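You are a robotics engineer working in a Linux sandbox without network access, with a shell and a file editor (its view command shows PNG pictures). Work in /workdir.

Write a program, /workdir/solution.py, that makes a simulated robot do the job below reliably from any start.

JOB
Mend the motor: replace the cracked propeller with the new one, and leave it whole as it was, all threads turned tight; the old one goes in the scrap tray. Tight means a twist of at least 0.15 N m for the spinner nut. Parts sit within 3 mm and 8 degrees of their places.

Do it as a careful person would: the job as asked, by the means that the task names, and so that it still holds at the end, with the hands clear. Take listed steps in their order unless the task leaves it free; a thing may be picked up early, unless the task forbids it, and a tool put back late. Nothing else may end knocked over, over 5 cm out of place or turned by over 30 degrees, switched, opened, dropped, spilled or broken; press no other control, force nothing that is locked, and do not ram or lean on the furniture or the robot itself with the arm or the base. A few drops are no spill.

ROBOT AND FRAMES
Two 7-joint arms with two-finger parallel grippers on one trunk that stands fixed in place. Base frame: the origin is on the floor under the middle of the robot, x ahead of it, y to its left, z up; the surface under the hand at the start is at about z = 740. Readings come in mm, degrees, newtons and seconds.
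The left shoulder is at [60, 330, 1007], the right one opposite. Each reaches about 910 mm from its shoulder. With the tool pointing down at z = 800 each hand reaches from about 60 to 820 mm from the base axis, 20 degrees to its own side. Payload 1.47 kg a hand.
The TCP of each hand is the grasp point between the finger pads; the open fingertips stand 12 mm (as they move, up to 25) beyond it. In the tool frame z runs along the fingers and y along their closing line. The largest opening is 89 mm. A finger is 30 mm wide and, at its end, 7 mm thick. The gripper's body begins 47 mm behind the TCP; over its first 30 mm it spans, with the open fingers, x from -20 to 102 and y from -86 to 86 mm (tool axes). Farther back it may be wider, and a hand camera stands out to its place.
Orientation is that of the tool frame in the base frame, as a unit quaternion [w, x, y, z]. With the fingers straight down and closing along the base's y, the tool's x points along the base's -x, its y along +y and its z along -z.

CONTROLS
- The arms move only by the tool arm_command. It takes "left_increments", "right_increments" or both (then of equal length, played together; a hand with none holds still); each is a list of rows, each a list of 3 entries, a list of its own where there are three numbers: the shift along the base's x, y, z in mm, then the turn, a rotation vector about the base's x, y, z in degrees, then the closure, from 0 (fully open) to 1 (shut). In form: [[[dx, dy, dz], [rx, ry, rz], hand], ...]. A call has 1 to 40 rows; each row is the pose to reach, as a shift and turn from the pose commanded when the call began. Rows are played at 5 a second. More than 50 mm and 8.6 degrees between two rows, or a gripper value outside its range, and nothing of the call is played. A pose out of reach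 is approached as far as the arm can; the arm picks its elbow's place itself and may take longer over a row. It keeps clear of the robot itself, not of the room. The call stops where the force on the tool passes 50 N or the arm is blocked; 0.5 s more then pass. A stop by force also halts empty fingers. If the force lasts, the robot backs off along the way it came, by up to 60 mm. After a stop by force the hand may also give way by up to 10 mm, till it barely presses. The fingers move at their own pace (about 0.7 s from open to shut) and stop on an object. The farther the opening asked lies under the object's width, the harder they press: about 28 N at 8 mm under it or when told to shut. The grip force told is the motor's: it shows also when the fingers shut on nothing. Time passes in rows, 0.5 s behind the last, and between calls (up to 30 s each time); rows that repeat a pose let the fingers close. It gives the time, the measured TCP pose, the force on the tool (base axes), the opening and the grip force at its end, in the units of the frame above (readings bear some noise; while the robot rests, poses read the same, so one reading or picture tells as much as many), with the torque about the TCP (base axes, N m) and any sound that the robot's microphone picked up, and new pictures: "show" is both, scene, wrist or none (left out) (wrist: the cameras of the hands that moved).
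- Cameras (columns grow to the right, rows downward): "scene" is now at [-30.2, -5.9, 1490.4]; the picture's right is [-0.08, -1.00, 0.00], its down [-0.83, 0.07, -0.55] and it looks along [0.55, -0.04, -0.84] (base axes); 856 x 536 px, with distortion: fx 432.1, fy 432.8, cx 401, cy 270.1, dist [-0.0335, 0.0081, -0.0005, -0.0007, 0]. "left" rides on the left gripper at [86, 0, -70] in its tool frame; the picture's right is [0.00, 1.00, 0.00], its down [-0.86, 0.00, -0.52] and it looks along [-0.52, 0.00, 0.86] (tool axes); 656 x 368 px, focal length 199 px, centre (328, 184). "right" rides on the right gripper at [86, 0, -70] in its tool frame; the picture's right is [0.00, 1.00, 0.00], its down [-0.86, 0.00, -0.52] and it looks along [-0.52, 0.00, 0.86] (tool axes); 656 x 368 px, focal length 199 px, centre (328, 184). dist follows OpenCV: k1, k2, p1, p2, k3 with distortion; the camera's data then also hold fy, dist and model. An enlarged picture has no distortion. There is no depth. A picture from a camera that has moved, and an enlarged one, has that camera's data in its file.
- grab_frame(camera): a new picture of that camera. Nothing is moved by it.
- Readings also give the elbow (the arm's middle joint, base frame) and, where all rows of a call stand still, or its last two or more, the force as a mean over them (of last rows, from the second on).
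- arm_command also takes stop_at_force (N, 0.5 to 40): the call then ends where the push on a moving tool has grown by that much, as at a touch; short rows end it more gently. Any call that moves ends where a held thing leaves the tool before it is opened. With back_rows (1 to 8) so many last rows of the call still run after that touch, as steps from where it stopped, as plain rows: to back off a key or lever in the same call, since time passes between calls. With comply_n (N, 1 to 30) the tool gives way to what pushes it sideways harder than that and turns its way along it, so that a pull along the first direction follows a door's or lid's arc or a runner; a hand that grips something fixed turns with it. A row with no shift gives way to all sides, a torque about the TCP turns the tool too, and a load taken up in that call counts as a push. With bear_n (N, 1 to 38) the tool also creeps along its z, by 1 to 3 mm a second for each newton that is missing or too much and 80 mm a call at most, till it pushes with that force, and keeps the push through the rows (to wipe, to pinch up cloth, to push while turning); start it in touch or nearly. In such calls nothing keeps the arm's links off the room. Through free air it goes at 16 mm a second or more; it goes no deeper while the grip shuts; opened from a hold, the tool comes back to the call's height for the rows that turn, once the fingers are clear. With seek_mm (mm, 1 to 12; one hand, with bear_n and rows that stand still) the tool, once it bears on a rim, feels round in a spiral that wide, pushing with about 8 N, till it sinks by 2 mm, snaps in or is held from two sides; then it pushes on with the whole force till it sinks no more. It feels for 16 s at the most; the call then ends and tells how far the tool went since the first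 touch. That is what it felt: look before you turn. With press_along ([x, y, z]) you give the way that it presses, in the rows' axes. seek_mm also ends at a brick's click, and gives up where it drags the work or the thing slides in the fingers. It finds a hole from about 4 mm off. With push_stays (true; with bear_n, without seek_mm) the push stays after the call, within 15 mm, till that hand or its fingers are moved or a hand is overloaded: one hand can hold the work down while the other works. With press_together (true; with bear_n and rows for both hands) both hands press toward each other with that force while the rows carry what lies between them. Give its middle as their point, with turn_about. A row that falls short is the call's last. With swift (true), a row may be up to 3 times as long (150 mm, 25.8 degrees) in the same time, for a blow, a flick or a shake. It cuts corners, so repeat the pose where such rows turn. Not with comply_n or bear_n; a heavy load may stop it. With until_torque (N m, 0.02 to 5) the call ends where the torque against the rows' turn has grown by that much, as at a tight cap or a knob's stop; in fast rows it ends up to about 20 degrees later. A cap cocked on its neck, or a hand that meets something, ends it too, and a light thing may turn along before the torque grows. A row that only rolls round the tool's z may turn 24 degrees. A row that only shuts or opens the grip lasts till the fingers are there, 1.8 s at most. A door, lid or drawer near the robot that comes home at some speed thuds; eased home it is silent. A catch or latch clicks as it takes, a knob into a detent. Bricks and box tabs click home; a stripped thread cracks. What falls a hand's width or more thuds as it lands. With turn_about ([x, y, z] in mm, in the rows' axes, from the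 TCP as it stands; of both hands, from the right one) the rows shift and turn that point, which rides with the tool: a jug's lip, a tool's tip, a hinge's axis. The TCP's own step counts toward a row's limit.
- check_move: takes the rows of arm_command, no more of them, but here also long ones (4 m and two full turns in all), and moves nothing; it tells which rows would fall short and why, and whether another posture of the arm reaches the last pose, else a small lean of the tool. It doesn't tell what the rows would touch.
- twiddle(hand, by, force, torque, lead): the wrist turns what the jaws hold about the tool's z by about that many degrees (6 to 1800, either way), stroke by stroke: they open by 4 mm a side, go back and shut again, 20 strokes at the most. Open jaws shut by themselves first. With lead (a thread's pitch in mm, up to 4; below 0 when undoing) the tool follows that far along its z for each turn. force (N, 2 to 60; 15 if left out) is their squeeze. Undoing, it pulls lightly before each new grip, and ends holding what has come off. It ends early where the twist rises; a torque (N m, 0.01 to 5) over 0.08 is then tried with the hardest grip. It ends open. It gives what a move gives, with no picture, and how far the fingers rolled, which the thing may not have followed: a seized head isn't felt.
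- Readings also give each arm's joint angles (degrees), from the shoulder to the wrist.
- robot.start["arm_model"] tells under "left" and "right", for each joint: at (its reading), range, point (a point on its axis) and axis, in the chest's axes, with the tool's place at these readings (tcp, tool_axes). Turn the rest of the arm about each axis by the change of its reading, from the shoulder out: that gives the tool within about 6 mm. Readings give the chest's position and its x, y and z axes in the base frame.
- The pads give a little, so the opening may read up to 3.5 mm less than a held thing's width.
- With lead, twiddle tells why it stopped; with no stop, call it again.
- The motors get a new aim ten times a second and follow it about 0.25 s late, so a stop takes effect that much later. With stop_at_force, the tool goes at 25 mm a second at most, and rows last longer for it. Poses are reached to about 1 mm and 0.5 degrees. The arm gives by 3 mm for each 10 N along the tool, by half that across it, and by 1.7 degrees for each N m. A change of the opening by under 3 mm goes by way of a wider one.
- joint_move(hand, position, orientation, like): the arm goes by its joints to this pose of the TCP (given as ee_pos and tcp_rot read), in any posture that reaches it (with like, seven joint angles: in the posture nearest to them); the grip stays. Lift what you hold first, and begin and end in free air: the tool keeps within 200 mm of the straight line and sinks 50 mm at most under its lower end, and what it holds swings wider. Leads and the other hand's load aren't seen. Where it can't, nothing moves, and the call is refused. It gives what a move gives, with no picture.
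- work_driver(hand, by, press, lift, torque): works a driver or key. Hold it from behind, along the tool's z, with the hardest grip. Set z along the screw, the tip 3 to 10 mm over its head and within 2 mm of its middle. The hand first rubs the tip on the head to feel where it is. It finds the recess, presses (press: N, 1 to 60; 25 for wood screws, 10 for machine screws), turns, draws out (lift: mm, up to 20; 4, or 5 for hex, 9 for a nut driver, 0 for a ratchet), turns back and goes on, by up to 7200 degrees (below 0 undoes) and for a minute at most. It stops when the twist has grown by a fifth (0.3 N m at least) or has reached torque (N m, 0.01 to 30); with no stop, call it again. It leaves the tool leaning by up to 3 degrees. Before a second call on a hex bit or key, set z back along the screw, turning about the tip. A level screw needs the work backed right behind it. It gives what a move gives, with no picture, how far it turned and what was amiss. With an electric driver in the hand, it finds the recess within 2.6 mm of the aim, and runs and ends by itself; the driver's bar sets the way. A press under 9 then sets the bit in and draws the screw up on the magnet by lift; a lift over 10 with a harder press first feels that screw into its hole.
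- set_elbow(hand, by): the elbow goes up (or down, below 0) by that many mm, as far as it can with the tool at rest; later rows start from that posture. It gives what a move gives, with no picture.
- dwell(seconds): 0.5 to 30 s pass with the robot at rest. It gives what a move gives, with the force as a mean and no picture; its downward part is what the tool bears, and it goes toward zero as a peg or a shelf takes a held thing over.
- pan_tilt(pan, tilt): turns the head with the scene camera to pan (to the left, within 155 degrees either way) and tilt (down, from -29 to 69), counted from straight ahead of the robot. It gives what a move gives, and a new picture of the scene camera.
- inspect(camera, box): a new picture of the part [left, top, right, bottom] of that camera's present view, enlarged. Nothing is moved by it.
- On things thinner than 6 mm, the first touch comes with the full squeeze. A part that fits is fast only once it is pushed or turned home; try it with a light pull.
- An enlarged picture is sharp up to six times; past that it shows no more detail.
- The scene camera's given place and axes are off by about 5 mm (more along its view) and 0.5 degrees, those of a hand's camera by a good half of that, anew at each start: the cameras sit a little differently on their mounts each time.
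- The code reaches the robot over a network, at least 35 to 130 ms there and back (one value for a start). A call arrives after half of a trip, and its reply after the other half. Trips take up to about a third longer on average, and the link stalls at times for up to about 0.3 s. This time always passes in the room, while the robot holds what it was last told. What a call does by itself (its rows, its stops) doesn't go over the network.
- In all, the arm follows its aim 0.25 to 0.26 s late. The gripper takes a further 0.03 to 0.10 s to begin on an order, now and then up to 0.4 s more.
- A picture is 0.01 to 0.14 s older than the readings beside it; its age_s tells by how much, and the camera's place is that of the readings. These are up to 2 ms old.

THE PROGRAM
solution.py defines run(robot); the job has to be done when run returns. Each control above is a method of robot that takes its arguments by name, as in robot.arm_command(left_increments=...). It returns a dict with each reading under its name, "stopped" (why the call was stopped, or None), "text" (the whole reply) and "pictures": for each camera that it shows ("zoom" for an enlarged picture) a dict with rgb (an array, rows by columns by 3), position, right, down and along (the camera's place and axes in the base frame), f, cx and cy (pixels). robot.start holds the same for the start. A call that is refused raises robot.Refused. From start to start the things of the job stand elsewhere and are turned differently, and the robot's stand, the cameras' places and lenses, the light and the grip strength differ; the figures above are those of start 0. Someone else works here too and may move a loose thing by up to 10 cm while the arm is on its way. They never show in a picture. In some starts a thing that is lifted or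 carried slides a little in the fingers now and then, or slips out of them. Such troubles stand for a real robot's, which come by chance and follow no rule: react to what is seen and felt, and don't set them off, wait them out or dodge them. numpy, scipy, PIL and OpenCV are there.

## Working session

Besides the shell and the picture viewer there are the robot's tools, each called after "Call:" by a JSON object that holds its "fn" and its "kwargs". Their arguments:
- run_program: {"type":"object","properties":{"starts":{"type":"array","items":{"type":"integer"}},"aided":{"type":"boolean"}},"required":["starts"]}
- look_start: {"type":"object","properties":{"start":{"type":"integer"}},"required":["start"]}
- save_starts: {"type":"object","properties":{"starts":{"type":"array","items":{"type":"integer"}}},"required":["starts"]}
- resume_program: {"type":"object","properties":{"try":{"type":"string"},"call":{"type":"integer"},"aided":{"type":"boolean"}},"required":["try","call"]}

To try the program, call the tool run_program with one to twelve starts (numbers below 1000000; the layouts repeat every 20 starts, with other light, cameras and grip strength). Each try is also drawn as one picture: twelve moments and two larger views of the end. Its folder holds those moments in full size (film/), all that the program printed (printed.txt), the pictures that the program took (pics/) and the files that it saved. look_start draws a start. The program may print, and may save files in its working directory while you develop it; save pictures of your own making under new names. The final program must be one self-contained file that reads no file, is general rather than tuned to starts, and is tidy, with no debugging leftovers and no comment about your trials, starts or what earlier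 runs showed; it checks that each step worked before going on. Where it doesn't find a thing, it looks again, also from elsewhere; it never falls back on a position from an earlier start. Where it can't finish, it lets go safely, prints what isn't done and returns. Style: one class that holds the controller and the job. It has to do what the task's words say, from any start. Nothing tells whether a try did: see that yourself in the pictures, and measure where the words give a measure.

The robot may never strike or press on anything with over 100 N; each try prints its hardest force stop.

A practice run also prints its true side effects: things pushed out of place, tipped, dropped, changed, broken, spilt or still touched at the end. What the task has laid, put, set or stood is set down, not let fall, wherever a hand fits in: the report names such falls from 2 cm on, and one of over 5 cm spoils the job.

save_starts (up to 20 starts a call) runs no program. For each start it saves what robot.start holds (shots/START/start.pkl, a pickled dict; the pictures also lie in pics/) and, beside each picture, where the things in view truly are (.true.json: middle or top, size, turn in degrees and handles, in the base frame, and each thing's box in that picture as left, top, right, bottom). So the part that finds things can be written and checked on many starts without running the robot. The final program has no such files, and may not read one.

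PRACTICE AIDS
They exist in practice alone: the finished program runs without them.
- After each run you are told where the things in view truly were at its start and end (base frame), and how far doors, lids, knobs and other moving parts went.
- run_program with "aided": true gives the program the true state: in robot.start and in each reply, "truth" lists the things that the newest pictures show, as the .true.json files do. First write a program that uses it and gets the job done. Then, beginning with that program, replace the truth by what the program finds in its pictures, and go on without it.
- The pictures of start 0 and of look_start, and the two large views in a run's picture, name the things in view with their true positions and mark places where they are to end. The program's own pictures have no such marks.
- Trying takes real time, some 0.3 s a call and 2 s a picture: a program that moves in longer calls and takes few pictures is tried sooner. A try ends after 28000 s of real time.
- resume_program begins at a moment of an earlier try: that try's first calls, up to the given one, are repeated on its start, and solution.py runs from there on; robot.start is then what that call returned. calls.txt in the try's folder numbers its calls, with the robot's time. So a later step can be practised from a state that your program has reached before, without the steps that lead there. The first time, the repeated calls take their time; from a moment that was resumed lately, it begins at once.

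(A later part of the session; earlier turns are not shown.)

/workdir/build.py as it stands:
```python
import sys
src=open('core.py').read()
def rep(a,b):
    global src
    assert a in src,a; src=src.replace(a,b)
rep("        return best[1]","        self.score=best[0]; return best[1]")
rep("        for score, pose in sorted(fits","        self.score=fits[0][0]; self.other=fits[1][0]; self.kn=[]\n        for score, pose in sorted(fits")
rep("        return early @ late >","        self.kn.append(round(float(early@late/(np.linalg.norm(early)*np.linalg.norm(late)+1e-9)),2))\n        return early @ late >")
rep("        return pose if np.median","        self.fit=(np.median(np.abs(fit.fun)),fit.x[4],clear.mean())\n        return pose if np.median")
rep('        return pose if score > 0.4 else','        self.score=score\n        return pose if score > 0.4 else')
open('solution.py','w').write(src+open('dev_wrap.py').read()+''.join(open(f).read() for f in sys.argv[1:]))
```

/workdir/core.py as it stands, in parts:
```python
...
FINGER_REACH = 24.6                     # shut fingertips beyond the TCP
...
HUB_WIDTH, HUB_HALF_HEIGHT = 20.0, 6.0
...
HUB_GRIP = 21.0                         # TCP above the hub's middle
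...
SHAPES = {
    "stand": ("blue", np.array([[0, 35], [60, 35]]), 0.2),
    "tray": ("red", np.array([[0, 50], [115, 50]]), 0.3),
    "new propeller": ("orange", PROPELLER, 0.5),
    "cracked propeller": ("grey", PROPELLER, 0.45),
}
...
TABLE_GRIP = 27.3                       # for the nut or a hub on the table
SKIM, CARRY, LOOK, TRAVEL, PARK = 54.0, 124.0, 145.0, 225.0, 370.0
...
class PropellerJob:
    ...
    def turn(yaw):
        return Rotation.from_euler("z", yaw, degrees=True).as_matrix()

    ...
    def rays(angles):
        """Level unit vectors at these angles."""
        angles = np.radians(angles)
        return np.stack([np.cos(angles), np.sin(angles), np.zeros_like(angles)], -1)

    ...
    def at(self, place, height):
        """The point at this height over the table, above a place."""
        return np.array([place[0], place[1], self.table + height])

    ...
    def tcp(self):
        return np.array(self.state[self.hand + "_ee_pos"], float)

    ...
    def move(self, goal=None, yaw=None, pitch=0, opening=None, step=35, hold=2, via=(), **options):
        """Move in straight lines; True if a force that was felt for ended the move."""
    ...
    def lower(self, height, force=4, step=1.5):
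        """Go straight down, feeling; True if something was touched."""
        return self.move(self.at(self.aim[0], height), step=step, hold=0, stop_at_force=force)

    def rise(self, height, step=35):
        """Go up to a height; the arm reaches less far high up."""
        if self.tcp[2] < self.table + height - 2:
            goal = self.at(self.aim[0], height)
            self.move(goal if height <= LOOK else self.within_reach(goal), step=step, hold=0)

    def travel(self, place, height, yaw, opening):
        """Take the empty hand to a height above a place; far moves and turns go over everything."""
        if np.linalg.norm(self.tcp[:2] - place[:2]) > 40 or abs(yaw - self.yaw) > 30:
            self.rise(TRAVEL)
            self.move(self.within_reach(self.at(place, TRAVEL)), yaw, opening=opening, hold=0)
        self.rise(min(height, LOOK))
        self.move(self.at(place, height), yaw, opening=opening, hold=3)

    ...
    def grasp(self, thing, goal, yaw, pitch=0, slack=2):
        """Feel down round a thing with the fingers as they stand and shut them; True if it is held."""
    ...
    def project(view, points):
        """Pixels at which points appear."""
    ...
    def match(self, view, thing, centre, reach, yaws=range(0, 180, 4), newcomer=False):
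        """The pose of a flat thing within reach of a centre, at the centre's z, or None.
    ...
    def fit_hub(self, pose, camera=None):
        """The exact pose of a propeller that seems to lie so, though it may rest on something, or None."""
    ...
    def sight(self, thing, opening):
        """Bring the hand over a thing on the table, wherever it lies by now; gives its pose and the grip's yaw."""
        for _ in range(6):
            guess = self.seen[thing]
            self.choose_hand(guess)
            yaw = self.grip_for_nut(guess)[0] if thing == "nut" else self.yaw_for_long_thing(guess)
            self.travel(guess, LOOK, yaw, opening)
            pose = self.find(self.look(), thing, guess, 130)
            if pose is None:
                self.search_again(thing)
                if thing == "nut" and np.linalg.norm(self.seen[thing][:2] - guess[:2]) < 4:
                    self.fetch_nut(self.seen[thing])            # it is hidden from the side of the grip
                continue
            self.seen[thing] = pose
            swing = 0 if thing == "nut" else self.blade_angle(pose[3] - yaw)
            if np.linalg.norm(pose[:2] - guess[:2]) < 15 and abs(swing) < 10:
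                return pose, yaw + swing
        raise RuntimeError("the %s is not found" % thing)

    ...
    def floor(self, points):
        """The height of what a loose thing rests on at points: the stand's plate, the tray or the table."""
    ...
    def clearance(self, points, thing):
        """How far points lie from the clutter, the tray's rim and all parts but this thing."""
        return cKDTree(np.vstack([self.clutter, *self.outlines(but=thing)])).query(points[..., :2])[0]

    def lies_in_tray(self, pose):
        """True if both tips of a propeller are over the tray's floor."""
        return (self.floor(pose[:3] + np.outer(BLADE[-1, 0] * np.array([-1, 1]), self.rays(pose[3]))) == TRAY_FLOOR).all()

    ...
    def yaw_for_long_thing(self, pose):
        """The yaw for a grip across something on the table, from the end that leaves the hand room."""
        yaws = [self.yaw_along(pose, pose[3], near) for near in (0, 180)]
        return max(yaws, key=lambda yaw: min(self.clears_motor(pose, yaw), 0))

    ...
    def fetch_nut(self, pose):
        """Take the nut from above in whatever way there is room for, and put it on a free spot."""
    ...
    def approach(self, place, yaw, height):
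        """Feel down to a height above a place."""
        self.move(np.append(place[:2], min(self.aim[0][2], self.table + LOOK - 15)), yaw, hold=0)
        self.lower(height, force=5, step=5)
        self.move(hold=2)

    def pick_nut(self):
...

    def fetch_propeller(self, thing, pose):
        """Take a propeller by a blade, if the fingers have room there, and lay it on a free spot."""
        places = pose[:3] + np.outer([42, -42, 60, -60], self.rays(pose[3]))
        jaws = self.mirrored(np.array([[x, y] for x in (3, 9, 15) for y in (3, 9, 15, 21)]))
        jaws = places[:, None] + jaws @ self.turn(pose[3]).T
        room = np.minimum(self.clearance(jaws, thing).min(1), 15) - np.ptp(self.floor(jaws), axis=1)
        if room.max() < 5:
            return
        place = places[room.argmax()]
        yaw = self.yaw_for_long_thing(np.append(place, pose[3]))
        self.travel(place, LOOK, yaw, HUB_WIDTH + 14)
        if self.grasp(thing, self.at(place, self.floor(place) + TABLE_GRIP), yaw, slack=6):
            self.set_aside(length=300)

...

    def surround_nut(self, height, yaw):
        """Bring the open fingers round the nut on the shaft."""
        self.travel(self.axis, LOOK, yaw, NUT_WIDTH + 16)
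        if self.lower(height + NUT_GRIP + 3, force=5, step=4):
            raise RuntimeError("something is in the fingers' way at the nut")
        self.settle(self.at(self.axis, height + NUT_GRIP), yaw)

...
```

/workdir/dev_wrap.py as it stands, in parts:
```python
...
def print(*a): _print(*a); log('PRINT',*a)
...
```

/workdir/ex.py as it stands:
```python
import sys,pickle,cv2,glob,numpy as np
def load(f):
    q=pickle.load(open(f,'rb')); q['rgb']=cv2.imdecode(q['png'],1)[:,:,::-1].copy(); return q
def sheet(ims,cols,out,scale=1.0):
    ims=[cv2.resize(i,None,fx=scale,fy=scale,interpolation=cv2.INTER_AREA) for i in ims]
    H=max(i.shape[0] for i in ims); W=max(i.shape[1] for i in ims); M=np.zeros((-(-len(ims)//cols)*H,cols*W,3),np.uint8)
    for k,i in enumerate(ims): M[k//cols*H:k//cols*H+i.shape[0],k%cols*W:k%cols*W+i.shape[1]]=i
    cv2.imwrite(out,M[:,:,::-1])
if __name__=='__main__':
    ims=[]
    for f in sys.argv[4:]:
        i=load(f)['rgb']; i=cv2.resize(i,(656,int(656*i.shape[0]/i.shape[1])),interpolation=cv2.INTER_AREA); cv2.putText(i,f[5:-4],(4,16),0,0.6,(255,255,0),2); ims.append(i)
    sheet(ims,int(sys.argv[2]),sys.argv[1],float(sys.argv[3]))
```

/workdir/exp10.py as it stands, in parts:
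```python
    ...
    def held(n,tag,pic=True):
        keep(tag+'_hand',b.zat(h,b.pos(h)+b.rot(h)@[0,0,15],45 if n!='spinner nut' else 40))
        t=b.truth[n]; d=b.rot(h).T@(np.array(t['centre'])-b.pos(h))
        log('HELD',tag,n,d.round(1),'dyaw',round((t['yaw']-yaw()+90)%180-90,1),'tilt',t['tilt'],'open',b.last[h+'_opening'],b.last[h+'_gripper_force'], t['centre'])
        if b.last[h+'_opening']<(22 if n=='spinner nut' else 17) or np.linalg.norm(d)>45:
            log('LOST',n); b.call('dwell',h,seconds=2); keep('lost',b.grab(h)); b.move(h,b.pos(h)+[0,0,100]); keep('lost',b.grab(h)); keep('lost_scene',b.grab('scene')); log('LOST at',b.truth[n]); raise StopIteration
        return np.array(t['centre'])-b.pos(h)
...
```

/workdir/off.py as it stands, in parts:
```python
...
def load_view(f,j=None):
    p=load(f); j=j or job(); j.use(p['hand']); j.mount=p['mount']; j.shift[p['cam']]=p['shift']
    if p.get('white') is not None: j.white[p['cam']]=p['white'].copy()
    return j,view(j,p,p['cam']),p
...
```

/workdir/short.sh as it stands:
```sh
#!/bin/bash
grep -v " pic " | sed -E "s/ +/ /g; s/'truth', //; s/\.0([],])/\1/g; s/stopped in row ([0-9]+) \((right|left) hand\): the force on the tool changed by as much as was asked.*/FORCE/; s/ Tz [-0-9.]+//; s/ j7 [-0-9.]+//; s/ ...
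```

View /workdir/tmp/a.png

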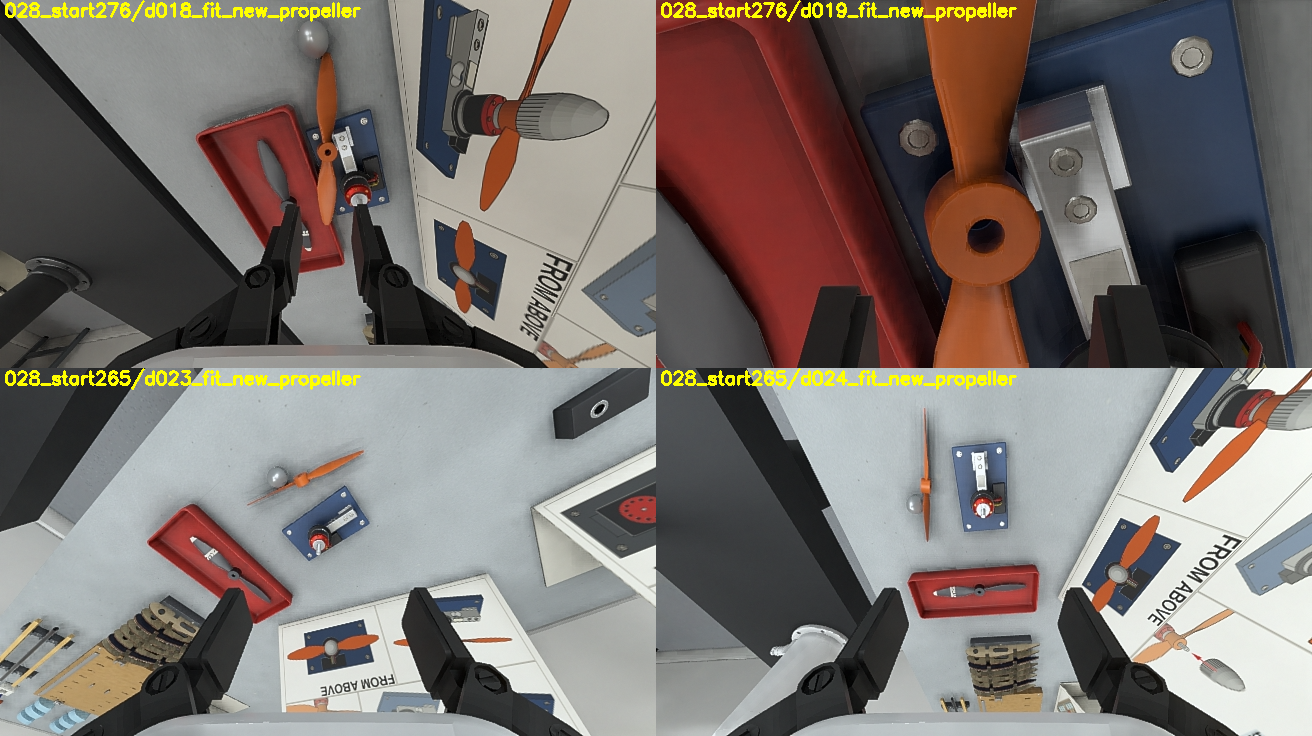

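```bash
cd /workdir && echo == 270; awk '/DROP cracked/{f=1} /STEP fit_new/{f=0} f' runs/028_start270/log.txt | grep -E "SEE hub|PRINT|DROP|FORCE|force on|o [0-9.]+ [0-9]{2}" | ./short.sh 150 | head -34; awk '/STEP fit_new/{f=1} f' runs/028_start270/log.txt | grep -E "PRINT|DROP|REFUSED|left the tool|o [0-9.]+ [0-9]{2}" | ./short.sh 150 | head -44
```

```text
== 270
DROP cracked propeller [ 392.6 -165.5 863.4] axis [415. -20.]
PRINT Setback: the cracked propeller slipped out of the fingers
 SEE hub cracked propeller [ 394.4 -168.47 755.9 8. ] 0.65 ([392, -169, 750], -173, 0) ERR [2.4 0.5 5.9] 1.0
 SEE hub cracked propeller [ 388.9 -169.81 745.9 8. ] 0.70 ([392, -169, 750], -173, 0) ERR [-3.1 -0.8 -4.1] 1.0
#107 mv {sf: 5} r 346.5 [ 389.3 -169.8 789.5] y-171.9 [-0.1 0.4] F [-0.2, 0.9, 2.5] o 31.2 0.2 ["FORCE
 SEE hub cracked propeller [ 392.4 -169.56 745.9 8. ] 0.65 ([395, -169, 750], -173, 0) ERR [-2.6 -0.6 -4.1] 1.0
#111 mv {sf: 5} r 349.8 [ 393.1 -168.8 789.2] y-172.2 [-0.1 0. ] F [0.4, -1.5, 4.6] o 31.4 0.1 ["FORCE
 SEE hub cracked propeller [ 401.35 -169.15 755.9 8. ] 0.69 ([398, -169, 750], -173, 0) ERR [ 3.4 -0.1 5.9] 1.0
 SEE hub cracked propeller [ 402.54 -168.9 755.9 8. ] 0.70 ([398, -169, 750], -173, 0) ERR [4.5 0.1 5.9] 1.0
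 SEE hub cracked propeller [ 395.1 -170. 745.9 8. ] 0.68 ([398, -169, 750], -173, 0) ERR [-2.9 -1. -4.1] 1.0
#125 mv {sf: 5} r 364.8 [ 394.7 -169.4 789.7] y-172.1 [-0. -0.1] F [-0.2, 0, 3.3] o 35.2 0.1 ["FORCE
 SEE hub cracked propeller [ 404.05 -169.34 755.9 8. ] 0.68 ([401, -169, 750], -174, 0) ERR [ 3.1 -0.3 5.9] 2.0
#134 mv {sf: 5} r 379.9 [ 344. -176.8 781.9] y-171.6 [-0.1 -0.1] F [-0.4, -0.5, 3.9] o 34.2 0.0 ["FORCE
 SEE hub cracked propeller [ 401.3 -168.84 745.9 8. ] 0.67 ([403, -168, 750], -173, 0) ERR [-1.7 -0.8 -4.1] 1.0
 SEE hub cracked propeller [ 400.3 -168.84 745.9 8. ] 0.67 ([403, -168, 750], -173, 0) ERR [-2.7 -0.8 -4.1] 1.0
#146 mv {sf: 5} r 395.8 [ 401.1 -168.2 790. ] y-172.2 [-0.1 0.1] F [0.8, -0.5, 0.7] o 30.4 0.0 ["FORCE
 SEE hub cracked propeller [ 401.05 -168.59 745.9 8. ] 0.69 ([404, -168, 750], -173, 0) ERR [-2.9 -0.6 -4.1] 1.0
#150 mv {sf: 5} r 399.0 [ 400.7 -168.2 789.9] y-172.2 [-0.1 0. ] F [-1.1, -1.2, 2.2] o 30.4 0.1 ["FORCE
 SEE hub cracked propeller [ 407.54 -168.08 755.9 8. ] 0.67 ([405, -168, 750], -173, 0) ERR [ 2.5 -0.1 5.9] 1.0
 SEE hub cracked propeller [ 402.12 -168.9 745.9 8. ] 0.71 ([405, -168, 750], -173, 0) ERR [-2.9 -0.9 -4.1] 1.0
#160 mv {sf: 5} r 410.7 [ 402.8 -169.4 789.5] y-172.0 [ 0.1 -0. ] F [-0.4, -0.4, 1.7] o 35.3 0.7 ["FORCE
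 SEE hub cracked propeller [ 404.12 -169.65 745.9 8. ] 0.67 ([407, -169, 750], -173, 0) ERR [-2.9 -0.7 -4.1] 1.0
#164 mv {sf: 5} r 413.9 [ 404.8 -169.9 789.3] y-172.0 [ 0.1 -0. ] F [-0.8, -0.8, 2.1] o 34.7 0.0 ["FORCE
 SEE hub cracked propeller [ 412.31 -168.71 755.9 8. ] 0.64 ([410, -169, 750], -174, 0) ERR [2.3 0.3 5.9] 2.0
#173 mv {sf: 5} r 429.1 [ 352.4 -175.9 781.6] y-171.9 [-0.1 0. ] F [-0.4, 0, 2] o 34.0 0.1 ["FORCE
 SEE hub cracked propeller [ 414.74 -167.74 755.9 8. ] 0.65 ([412, -168, 750], -174, 0) ERR [2.7 0.3 5.9] 2.0
 SEE hub cracked propeller [ 409.33 -168.79 745.9 8. ] 0.71 ([412, -168, 750], -174, 0) ERR [-2.7 -0.8 -4.1] 2.0
#185 mv {sf: 5} r 443.6 [ 409.4 -168.3 789.6] y-172.3 [0. 0.1] F [-0.2, -0.5, 0.8] o 30.7 0.1 ["FORCE
 SEE hub cracked propeller [ 409.83 -168.04 745.9 8. ] 0.68 ([413, -168, 750], -174, 0) ERR [-3.2 -0. -4.1] 2.0
#189 mv {sf: 5} r 446.9 [ 410.6 -168.4 789.6] y-171.7 [0. 0.1] F [0.6, 1.4, 1.6] o 31.0 0.1 ["FORCE
PRINT The cracked propeller fell into the tray, and lies where the fingers do not get at it.
#212 mv r 476.9 [323. 149.1 767.4] y-148.0 [-0.3 0.2] F [-0.2, -0.5, 0.5] o 19.8 23.2 
#213 mv r 480.4 [323.2 149.6 864.3] y-148.1 [-0.3 0.3] F [-0.3, 0.1, 0.9] o 0.0 19.8 ['stopped in row 13 (right hand): the held thing left the tool; t
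#214 mv r 481.8 [323.1 149.6 864.2] y-148.0 [-0.3 0.2] F [-0.2, -0.3, 0.1] o 0.0 19.3 
PRINT Setback: the new propeller slipped out of the fingers
#239 mv r 520.6 [325.4 140.9 767.4] y-156.0 [ 0.2 -0. ] F [-0.4, 1, 0.4] o 20.0 24.0 
#240 mv r 523.7 [325.9 141.7 864. ] y-156.1 [ 0.2 -0. ] F [0.1, -0.6, -0.7] o 20.0 23.4 
#241 mv r 528.1 [358.5 83. 864.1] y-132.1 [-0.2 0.2] F [-0.5, 1.2, 0.7] o 0.0 19.4 
DROP new propeller [358.5 83. 864.1] axis [415. -20.]
PRINT Setback: the new propeller slipped out of the fingers
#271 mv r 575.4 [396.6 67.6 773.8] y4.2 [0. 0.1] F [0.1, -0.5, -0.1] o 20.2 23.6 
#272 mv r 578.6 [395.9 68. 864.2] y4.2 [0. 0.1] F [0.7, -0.3, 0] o 0.0 19.8 ['stopped in row 12 (right hand): the held thing left the tool; the comman
#273 mv r 580.0 [395.9 68. 864.2] y4.2 [0. 0.1] F [-0.8, -0.5, 1.1] o 0.0 19.3 
PRINT Setback: the new propeller slipped out of the fingers
REFUSED joint_move it found no way there; nothing moved
PRINT While letting go: it found no way there; nothing moved
#297 mv r 612.5 [398. 66.9 774.6] y7.9 [0.4 0.2] F [0.8, 0.3, -0.3] o 19.8 23.9 
#298 mv r 615.4 [397.7 66.1 864. ] y7.9 [0.4 0.2] F [0, 0.5, 0.1] o 19.8 24.1 
#299 mv r 620.2 [405.6 25.7 863.8] y-37.1 [ 0.2 -0.2] F [-0.1, -0.2, -0.3] o 0.1 16.0 
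DROP new propeller [405.6 25.7 863.8] axis [415. -20.]
PRINT Setback: the new propeller slipped out of the fingers
#328 mv r 661.3 [475.9 122.1 767.7] y-11.9 [ 0. -0.2] F [0.2, 0.6, 0.4] o 20.1 23.9 
#329 mv r 664.5 [475.5 121.3 863.1] y-11.9 [ 0.1 -0.2] F [-0.4, -0.8, -0.1] o 20.1 24.1 
#330 mv r 667.4 [415.8 -20.2 862.4] y-90.0 [-0.2 0. ] F [0.1, 0.6, 0] o 20.1 23.4 
#331 mv r 668.6 [414.8 -20.5 848.5] y-89.9 [-0.2 0. ] F [0.8, -0.1, 0.4] o 20.1 24.1 
#333 mv r 670.1 [415. -19.8 848.2] y-88.2 [-0.2 0. ] F [-0.6, -0.2, -0.3] o 20.1 24.2 
#335 mv {sf: 4} r 675.3 [415.1 -19.3 821.7] y-88.2 [-0.2 0. ] F [0.3, 0.4, 0] o 20.1 24.0 ["FORCE
#340 mv r 681.5 [414.1 -19.8 884.7] y-90.0 [-0.2 0. ] F [0.3, 0.2, -1] o 0.0 19.2 
#341 mv r 682.6 [415.5 -19.8 879.1] y-90.0 [-0.2 0. ] F [-0.1, -0.1, -0.3] o 0.0 19.0 
#342 mv {sf: 3} r 688.4 [415.5 -19.7 852.9] y-90.0 [-0.2 0. ] F [-0.2, -0.7, -0.2] o 0.0 19.0 
#343 mv r 689.1 [413.7 -19.5 884.4] y-90.0 [0. 0.] F [0.6, 0.1, -0.1] o 0.0 19.3 
#361 mv r 714.7 [314.3 -20.5 767.6] y-89.8 [-0.1 0.1] F [0.3, -1, 0.1] o 25.9 23.3 
#362 mv r 715.4 [314.2 -19.4 793.5] y-89.8 [0. 0.2] F [0.8, -0.1, 0.2] o 25.9 24.2 
#363 mv r 717.4 [314. -19.3 793.5] y-39.9 [0.1 0. ] F [-0.4, -0.4, 0.2] o 25.9 24.2 
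#364 mv r 720.1 [414.9 -18.6 863.9] y-40.0 [ 0.1 -0.1] F [-0.2, -0.2, 0] o 25.9 24.0 
#365 mv {sf: 4} r 721.9 [414.9 -18.6 848.8] y-40.0 [ 0.1 -0.1] F [0.3, 0, -0.9] o 25.9 23.0 
#366 mv r 723.1 [414.9 -19.6 848.6] y-40.0 [ 0.1 -0.1] F [0.9, 0.5, 0.2] o 25.9 24.4 
#367 mv {sf: 4} r 725.6 [415.5 -20.2 840. ] y-40.0 [-0.1 -0.1] F [0, -0.3, -0.1] o 25.9 24.1 ["FORCE
#368 mv {'bear_n': 8, 'seek_mm': 4} r 733.4 [415.5 -20.9 838.3] y-39.0 [1. 0.3] F [0.2, -0.4, 0.1] o 25.9 23.8 ['the right tool went since the first t
#379 mv r 881.5 [414.2 -19.9 964.9] y-90.2 [ 0. -0.2] F [0.9, 0.4, -0.3] o 0.1 19.6 
#380 mv r 883.3 [416.2 -19.3 885.2] y-90.4 [ 0. -0.2] F [0.5, 0.2, -0.2] o 0.1 19.6 
#381 mv r 884.4 [415.2 -20.4 878.8] y-90.3 [ 0. -0.2] F [0.4, 0.2, -0.2] o 0.1 19.4 
#382 mv {sf: 3} r 889.2 [414.4 -20.5 861.4] y-90.3 [ 0. -0.2] F [-1.2, 0.5, 1] o 0.1 19.4 ["FORCE
#383 mv r 890.0 [413.6 -20.4 884.2] y-90.4 [-0.1 0.1] F [0.2, 1, 0.3] o 0.1 19.3 
PRINT The motor is mended.
```

```bash
cd /workdir && awk '/STEP fit_new/{f=1} /STEP refit/{f=0} f' runs/028_start272/log.txt | grep -E "PRINT|DROP|REFUSED|left the tool|o [0-9.]+ [0-9]{2}|force on the tool|SEE hub" | ./short.sh 135 | sed -n '3,62p'
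```

```text
 SEE hub new propeller [429.9 200.48 746.1 4. ] 0.65 ([430, 200, 746], -176, 0) ERR [-0.1 0.5 0.1] 0.0
#183 mv r 465.5 [429.6 201. 767.7] y4.0 [ 0.2 -0. ] F [0.4, 0.1, -0.6] o 20.1 27.5 
#184 mv r 468.7 [429.7 200.9 855.8] y4.0 [ 0.2 -0.1] F [-0.5, 0, -0.5] o 0.1 23.1 ['stopped in row 13 (right hand): the held thing left
#185 mv r 470.1 [429.7 200.7 855.3] y4.0 [ 0.2 -0. ] F [-0.5, -0.5, 0.3] o 0.1 22.9 
PRINT Setback: the new propeller slipped out of the fingers
 SEE hub new propeller [430.2 198.7 746.1 4. ] 0.67 ([430, 198, 746], -178, 0) ERR [0.2 0.7 0.1] 2.0
 SEE hub new propeller [429.95 198.45 746.1 4. ] 0.64 ([430, 198, 746], -178, 0) ERR [-0.1 0.4 0.1] 2.0
#212 mv r 511.2 [429.4 199.4 767.8] y4.1 [-0.2 0. ] F [0.2, -1, 0.4] o 20.1 27.9 
#213 mv r 514.3 [430. 199.5 863.7] y4.1 [-0.2 0. ] F [-0.2, 0.4, -0.4] o 20.1 28.1 
#214 mv r 519.7 [421.2 37.4 864.1] y-52.4 [ 0.1 -0.1] F [0.3, 0.1, 0.5] o 0.0 22.4 
DROP new propeller [421.2 37.4 864.1] axis [415. -70.]
PRINT Setback: the new propeller slipped out of the fingers
 SEE hub new propeller [413.66 32.94 756.1 140. ] 0.62 ([417, 29, 748], 141, 169) ERR [-3.3 3.9 8.1] -1.0
 SEE hub new propeller [411.66 34.44 756.1 140. ] 0.59 ([417, 29, 748], 141, 169) ERR [-5.3 5.4 8.1] -1.0
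#239 mv r 557.2 [411.9 34.6 769. ] y-40.0 [0. 0.] F [-0.3, 0.8, 0] o 19.8 28.2 
#240 mv r 560.1 [411.8 34.4 863.4] y-40.0 [-0.1 -0. ] F [-0.2, -0.5, 0.2] o 19.8 27.6 
#241 mv r 564.5 [413.9 -24.5 864. ] y-68.6 [ 0.2 -0.1] F [0.1, -0.1, -0.4] o 0.0 20.1 ['heard: thud']
DROP new propeller [413.9 -24.5 864. ] axis [415. -70.]
PRINT Setback: the new propeller slipped out of the fingers
 SEE hub new propeller [447.15 -19.5 746.1 32. ] 0.52 ([451, -13, 758], -148, 28) ERR [ -3.9 -6.5 -11.9] 0.0
 SEE hub new propeller None 0.39 ([451, -13, 758], -148, 28) 
 SEE hub new propeller [447.4 -19.25 746.1 32. ] 0.54 ([451, -13, 758], -148, 28) ERR [ -3.6 -6.2 -11.9] 0.0
 SEE hub new propeller None 0.39 ([451, -13, 758], -148, 28) 
#285 mv r 632.5 [482.9 6.7 767.7] y-148.0 [-0. -0.1] F [-1.1, 0.4, 0.5] o 3.4 25.4 
 SEE hub new propeller [450.81 -13.23 756.1 28. ] 0.57 ([450, -11, 759], -151, 27) ERR [ 0.8 -2.2 -2.9] -1.0
 SEE hub new propeller [451.06 -13.23 756.1 28. ] 0.48 ([450, -11, 759], -151, 27) ERR [ 1.1 -2.2 -2.9] -1.0
#302 mv r 653.8 [451.1 -13.3 775.5] y-151.6 [-0. -0.1] F [-0.9, -0.6, 0.2] o 22.6 28.0 
 SEE hub new propeller [452.12 -15.78 756.1 28. ] 0.53 ([451, -13, 758], -150, 27) ERR [ 1.1 -2.8 -1.9] -2.0
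 SEE hub new propeller [459.95 -11.51 766.1 28. ] 0.46 ([451, -13, 758], -150, 27) ERR [8.9 1.5 8.1] -2.0
#318 mv r 673.3 [460.4 -11.2 779.3] y-152.3 [0. 0.] F [0.5, 0.4, 0] o 22.7 27.9 
#330 mv r 694.4 [484.3 5.8 767.4] y-147.8 [ 0.3 -0.3] F [0.7, 0.1, 0] o 3.2 24.9 
 SEE hub new propeller [451.55 -15.01 756.1 28. ] 0.55 ([451, -13, 759], -151, 27) ERR [ 0.6 -2. -2.9] -1.0
 SEE hub new propeller [452.3 -14.51 756.1 28. ] 0.47 ([451, -13, 759], -151, 27) ERR [ 1.3 -1.5 -2.9] -1.0
#348 mv r 717.8 [452.1 -14.6 773.4] y-151.8 [-0.1 0. ] F [-0.2, -0.5, 1.3] o 22.9 27.9 
PRINT Setback: the new propeller could not be picked up
 SEE hub new propeller [453.29 -16.46 756.1 28. ] 0.56 ([452, -15, 758], -150, 26) ERR [ 1.3 -1.5 -1.9] -2.0
 SEE hub new propeller [453.79 -16.46 756.1 28. ] 0.47 ([452, -15, 758], -150, 26) ERR [ 1.8 -1.5 -1.9] -2.0
#370 mv {sf: 5} r 752.8 [453.7 -16.1 773. ] y-151.8 [0.1 0.1] F [0.2, -0.5, 0.2] o 30.3 0.0 ["FORCE
#374 mv r 757.8 [453.4 -16.6 774.5] y-151.8 [0.1 0.1] F [0.4, -0.7, -0.2] o 22.9 27.6 
 SEE hub new propeller [450.15 -22.25 746.1 32. ] 0.52 ([454, -17, 758], -149, 25) ERR [ -3.9 -5.2 -11.9] 1.0
 SEE hub new propeller [448.15 -22.5 746.1 32. ] 0.40 ([454, -17, 758], -149, 25) ERR [ -5.9 -5.5 -11.9] 1.0
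#388 mv {sf: 5} r 774.9 [448.6 -22.6 779.3] y-148.2 [-0.1 -0.1] F [0.1, -0.2, 0.6] o 34.5 0.2 ["FORCE
#390 mv r 778.0 [448.1 -21.7 782.3] y-147.7 [-0.1 0.1] F [-0.4, 0.2, 3.3] o 21.0 27.8 
#391 mv r 780.7 [447.3 -22.3 863. ] y-147.7 [-0.1 0. ] F [0.6, -0.1, -0.2] o 20.6 27.1 
#392 mv r 783.3 [414.2 -70.1 862.8] y-90.0 [0. 0.2] F [0.5, 0.2, -0.2] o 20.6 28.1 
#393 mv r 784.4 [414.3 -69.8 849.3] y-90.0 [0. 0.2] F [0.6, 0.3, 0] o 20.6 28.4 
PRINT Setback: the new propeller sits askew in the fingers
#395 mv r 785.9 [414.4 -69.3 864.1] y-90.0 [0. 0.2] F [0.3, -0.5, 0.3] o 20.6 27.7 
#396 mv r 788.4 [355.5 51. 863.7] y-90.0 [0. 0.2] F [0.6, 0.8, -0.1] o 20.6 27.8 
#397 mv r 790.1 [354.1 50.9 793.6] y-90.0 [0. 0.2] F [-0.2, -0.2, 0.4] o 20.6 28.0 
#398 mv {sf: 7} r 793.7 [353.3 50.7 770.8] y-90.0 [0. 0.2] F [0.4, 0.2, -0.1] o 19.9 27.6 ["FORCE
 SEE hub new propeller [354.3 58.45 746.1 84. ] 0.61 ([354, 58, 746], -96, 0) ERR [0.3 0.5 0.1] 0.0
 SEE hub new propeller [354.3 58.95 746.1 84. ] 0.66 ([354, 58, 746], -96, 0) ERR [0.3 1. 0.1] 0.0
#422 mv r 830.6 [354. 59.3 767.7] y-96.0 [-0. 0.2] F [0.2, 0.7, -0.5] o 20.0 27.6 
#423 mv r 832.6 [353.4 58.5 811.7] y-95.9 [0.1 0.2] F [-0.5, 0.9, -0.2] o 0.0 23.1 ['stopped in row 8 (right hand): the held thing left
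#424 mv r 834.0 [353.8 57.9 811.3] y-96.0 [-0. 0.2] F [-1.1, -0.3, -1.2] o 0.0 23.4 
PRINT Setback: the new propeller slipped out of the fingers
 SEE hub new propeller [353.55 58.15 746.1 84. ] 0.61 ([353, 58, 746], -95, 0) ERR [0.6 0.1 0.1] -1.0
 SEE hub new propeller [353.3 57.65 746.1 84. ] 0.65 ([353, 58, 746], -95, 0) ERR [ 0.3 -0.4 0.1] -1.0
#447 mv r 867.4 [353.8 57.6 767.6] y-95.8 [0.1 0.2] F [-0.3, 0.2, 0.6] o 20.0 27.5 
```

```bash
cd /workdir && python3 - <<'EOF'
src=open('core.py').read()
def rep(a,b,n=1):
    global src
    assert src.count(a)==n,(src.count(a),a); src=src.replace(a,b)
a=src.index('    def fetch_propeller(self, thing, pose):'); b=src.index('    def surround_nut(')
src=src[:a]+'''    def grasp_hub(self, thing, pose, yaw):
        """Grip a propeller on the table by its hub, looking at that on the way down; True if it is held."""
        for gap in (50, 15):
            blocked = self.approach(pose, yaw, pose[2] - self.table + HUB_GRIP + gap)
            pose = self.fit_hub(pose)
            if pose is None or blocked:
                return False
            self.seen[thing] = pose
        height = max(self.floor(pose) + TABLE_GRIP, pose[2] - self.table + HUB_GRIP - 8)
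        return self.grasp(thing, self.at(pose, height), yaw)

    def drag_propeller(self, thing):
        """Press the shut fingers on a propeller's hub and slide it to where there is more room."""
        pose, goal = self.seen[thing], self.seen["tray"]
        if not self.lies_in_tray(pose):
            goals = pose[:3] + 50 * self.rays(np.arange(0, 360, 20))
            lines = goals[:, None] + np.outer(np.arange(-80, 81, 20), self.rays(pose[3]))
            room = np.minimum(self.clearance(lines, thing), 60) - 5 * self.floor(lines)
            goal = goals[room.mean(1).argmax()]
        self.rise(CARRY)
        self.move(self.at(pose, CARRY), opening=0, hold=4)
        if self.lower(self.floor(pose) + FINGER_REACH + 6, force=3, step=3):
            self.move(np.append(goal[:2], self.tcp[2]), step=5, hold=0, bear_n=3)
        self.rise(LOOK)

    def pick_propeller(self, thing):
        """Pick a propeller up, sliding it elsewhere when that fails twice at one place; True if it is held."""
        missed = np.full(2, np.inf)
        for _ in range(5):
            pose, yaw = self.sight(thing, HUB_WIDTH + 11)
            if self.grasp_hub(thing, pose, yaw):
                return True
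            if np.linalg.norm(pose[:2] - missed) < 25:
                self.drag_propeller(thing)
            missed = pose[:2]
        return False

'''+src[b:]
rep('''        """Feel down to a height above a place."""
        self.move(np.append(place[:2], min(self.aim[0][2], self.table + LOOK - 15)), yaw, hold=0)
        self.lower(height, force=5, step=5)
        self.move(hold=2)
''','''        """Feel down to a height above a place; True if something is in the way."""
        self.move(np.append(place[:2], min(self.aim[0][2], self.table + LOOK - 15)), yaw, hold=0)
        blocked = self.lower(height, force=5, step=5)
        self.move(hold=2)
        return blocked
''')
open('core.py','w').write(src)
EOF
cat off.py; cat m21.py | head -40
```

```text
import pickle,json,glob,time,re,numpy as np,cv2,importlib,sys
from ex import load,sheet
np.set_printoptions(suppress=True,linewidth=200,precision=2)
src=open('core.py').read()
src=src.replace("        return best[1]","        self.score=best[0]; return best[1]")
exec(src)
class Fake:
    def __init__(s,start): s.start=start
S0=pickle.load(open('shots/0/start.pkl','rb'))
def job():
    j=PropellerJob(Fake(S0)); j.seen={"stand":np.array([0,900,748,0.]),"tray":np.array([0,900,748,0.])}; return j
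def view(j,p,cam):
    if 'tcp' in p:
        j.state[j.hand+'_ee_pos']=p['tcp']; q=Rotation.from_matrix(p['R']).as_quat(); j.state[j.hand+'_tcp_rot']=[q[3],*q[:3]]
    return j.develop(cam,p)
def load_view(f,j=None):
    p=load(f); j=j or job(); j.use(p['hand']); j.mount=p['mount']; j.shift[p['cam']]=p['shift']
    if p.get('white') is not None: j.white[p['cam']]=p['white'].copy()
    return j,view(j,p,p['cam']),p
def replay(run):
    """yield (file, job, view, p) for all pictures of a run in order, keeping the white balance"""
    j=job()
    for f in sorted(glob.glob(run+'/d[0-9]*.pkl')):
        try: j,v,p=load_view(f,j)
        except Exception as e: print(f,'ERR',repr(e)); continue
        yield f,j,v,p
def centre_spot(v,z=752):
    h,w=v['rgb'].shape[:2]
    d=v['along']+v['right']*(w/2-v['cx'])/v['f']+v['down']*(h/2-v['cy'])/v['f']
    return v['position']+d*(z-v['position'][2])/d[2]
import off
from off import *
src2=off.src.replace("        return pose if score > 0.4 else None","        self.score=score; return pose")
exec(src2,off.__dict__)
rng=np.random.default_rng(0); n=0
for run in sys.argv[1:]:
    c=0
    for f in sorted(glob.glob(run+'/d[0-9]*.pkl')):
        q=pickle.load(open(f,'rb'))
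        if q['f']<600 or q['cam']=='scene' or 'locate' in f: continue
        for name in('cracked propeller','new propeller'):
            t=q['truth'].get(name)
            if not t or t['centre'][2]>780: continue
            px=off.PropellerJob.project(q,np.array(t['centre'],float))
            if not(80<px[0]<576 and 80<px[1]<290): continue
            j,v,p=load_view(f); j.look_closely=lambda *a,**k:v
            c0=np.array(t['centre'],float); g=c0+(v['position']-c0)*(746-c0[2])/(v['position'][2]-c0[2])
            t0=time.time(); r=j.fit_hub(np.append(g+np.append(rng.uniform(-5,5,2),0),t['yaw']+rng.uniform(-3,3)))
            print(f[5:-4],name[:3],int(p['tcp'][2]),int(p['f']),t['centre'],t['tilt'],'%.2f'%j.score,(r[:3]-c0).round(1),'%.1f'%j.blade_angle(r[3]-t['yaw']),'%.1fs'%(time.time()-t0)); c+=1
        if c>3: break
```

```bash
cd /workdir && cat > m25.py <<'EOF'
import off
from off import *
off.SHAPES["new propeller"]=("orange",off.PROPELLER,0.0)
import random
random.seed(1)
def trial(f,reach):
    j,v,p=load_view(f); t=p['truth'].get('new propeller')
    c=np.append(p['tcp'][:2] if p['cam']!='scene' else off.TABLE_MIDDLE,746.)
    r=j.match(v,'new propeller',c,reach); s=j.score
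    err=None if t is None else np.linalg.norm(r[:2]-t['centre'][:2])
    # false: blank the true one
    fs=None
    if t is not None:
        pts=np.array(t['centre'],float)+np.array([[x,y,z] for x in(-95,95) for y in(-16,16) for z in(-8,12)])@j.turn(t['yaw']).T
        px=j.project(v,pts).astype(np.int32); im=v['image'].copy(); cv2.fillConvexPoly(im,cv2.convexHull(px),(1,1,1)); v=dict(v,image=im)
        r2=j.match(v,'new propeller',c,reach); fs=j.score
    return s,err,fs,t
for f in sorted(glob.glob('runs/028_start265/d0[2-3]*fit_new*.pkl'))[:14]:
    s,e,fs,t=trial(f,200 if 'scene' not in f else 420); print(f[5:-4],'%.2f'%s,e and round(e),fs and round(float(fs),2),t and t['tilt'])
fl=[f for f in glob.glob('runs/02[3-8]_start*/d0*.pkl') if 'locate' not in f]
random.shuffle(fl); out=[]
for f in fl:
    q=pickle.load(open(f,'rb'))
    if q['f']>450 or 'new propeller' not in q['truth']: continue
    s,e,fs,t=trial(f,200 if 'scene' not in f else 420); out.append((round(float(fs),2),f[5:-4]))
    if len(out)>=120: break
print(sorted(out)[::-1][:10])
EOF
time python3 m25.py
```

```text
028_start265/d020_fit_new_propeller 0.46 4 0.11 0
028_start265/d021_fit_new_propeller 0.38 2 0.2 95
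028_start265/d022_fit_new_propeller 0.38 32 0.2 95
028_start265/d023_fit_new_propeller 0.38 33 0.15 95
028_start265/d024_fit_new_propeller 0.35 32 0.15 95
028_start265/d025_fit_new_propeller 0.37 32 0.15 95
028_start265/d026_fit_new_propeller 0.40 37 0.15 95
028_start265/d027_fit_new_propeller_scene 0.52 8 0.39 95
028_start265/d028_fit_new_propeller 0.35 29 0.2 95
028_start265/d029_fit_new_propeller 0.38 49 0.16 95
028_start265/d030_fit_new_propeller 0.40 55 0.15 95
028_start265/d031_fit_new_propeller 0.39 55 0.15 95
028_start265/d032_fit_new_propeller 0.33 26 0.16 95
028_start265/d033_fit_new_propeller_scene 0.52 8 0.38 95
[(0.36, '028_start265/d070_fit_new_propeller_scene'), (0.36, '027_start272/d062_scrap_old_propeller_scene'), (0.36, '027_start272/d028_scrap_old_propeller_scene'), (0.35, '027_start272/d050_scrap_old_propeller_scene'), (0.34, '025_start244/d001_survey_scene'), (0.34, '023_start227/d089_remove_nut'), (0.32, '026_start271/d001_survey_scene'), (0.29, '026_start264/d001_survey_scene'), (0.27, '027_start272/d074_scrap_old_propeller'), (0.25, '024_start230/d014_fit_new_propeller')]
real	5m57.514s
user	5m56.632s
sys	0m1.384s
```

```bash
cd /workdir && python3 - <<'EOF'
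src=open('core.py').read()
def rep(a,b,n=1):
    global src
    assert src.count(a)==n,(src.count(a),a); src=src.replace(a,b)
rep('''        self.rise(CARRY)
        self.move(self.at(pose, CARRY), opening=0, hold=4)
        if self.lower(self.floor(pose) + FINGER_REACH + 6, force=3, step=3):
''','''        self.travel(pose, CARRY, self.yaw_for_long_thing(pose), opening=0)
        if self.lower(self.floor(pose) + FINGER_REACH + 6, force=3, step=3):
''')
rep('''                if thing == "nut" and np.linalg.norm(self.seen[thing][:2] - guess[:2]) < 4:
                    self.fetch_nut(self.seen[thing])            # it is hidden from the side of the grip
                continue
''','''                unmoved = np.linalg.norm(self.seen[thing][:2] - guess[:2]) < 4
                if unmoved and thing == "nut":                  # it is hidden from the side of the grip
                    self.fetch_nut(self.seen[thing])
                elif unmoved:                                   # it stands on edge or leans
                    self.drag_propeller(thing)
                continue
''')
open('core.py','w').write(src)
EOF
python3 build.py drops.py && python3 -c "import ast;ast.parse(open('solution.py').read())"; grep -n "DROP" runs/028_start{265,266,270,272,276}/log.txt | cut -c1-120; for s in 265 266 270 272 276; do grep -A2 "DROP" runs/028_start$s/log.txt | grep "^#" | cut -c1-12 | tr '\n' ' '; echo; done; head -3 runs/028_start265/calls.txt | cut -c1-150
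```

```text
runs/028_start265/log.txt:74:DROP cracked propeller [ 438.4 -191.8  862.7] axis [465. -20.]
runs/028_start265/log.txt:152:DROP new propeller [432.1  19.9 864.2] axis [465. -20.]
runs/028_start266/log.txt:74:DROP cracked propeller [501.7 -58.7 864.4] axis [515.  30.]
runs/028_start266/log.txt:113:DROP cracked propeller [ 493.7 -114.8  863.6] axis [515.  30.]
runs/028_start270/log.txt:103:DROP cracked propeller [ 392.6 -165.5  863.4] axis [415. -20.]
runs/028_start270/log.txt:293:DROP new propeller [358.5  83.  864.1] axis [415. -20.]
runs/028_start270/log.txt:364:DROP new propeller [405.6  25.7 863.8] axis [415. -20.]
runs/028_start272/log.txt:104:DROP cracked propeller [ 400.9 -148.2  863.5] axis [415. -70.]
runs/028_start272/log.txt:142:DROP cracked propeller [ 390.1 -228.4  864.3] axis [415. -70.]
runs/028_start272/log.txt:261:DROP new propeller [421.2  37.4 864.1] axis [415. -70.]
runs/028_start272/log.txt:295:DROP new propeller [413.9 -24.5 864. ] axis [415. -70.]
runs/028_start276/log.txt:109:DROP new propeller [377.   86.2 864. ] axis [415.  30.]
#64 mv  r 27 #127 mv  r 3 
#64 mv  l 28 #94 mv  l 33 
#90 mv  r 32 #242 mv  r 5 #300 mv  r 6 
#90 mv  r 32 #119 mv  r 3 #215 mv  r 5 #242 mv  r 5 
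#91 mv  l 32 
1 0.8 s arm_command
2 3.6 s joint_move
3 4.5 s arm_command
```

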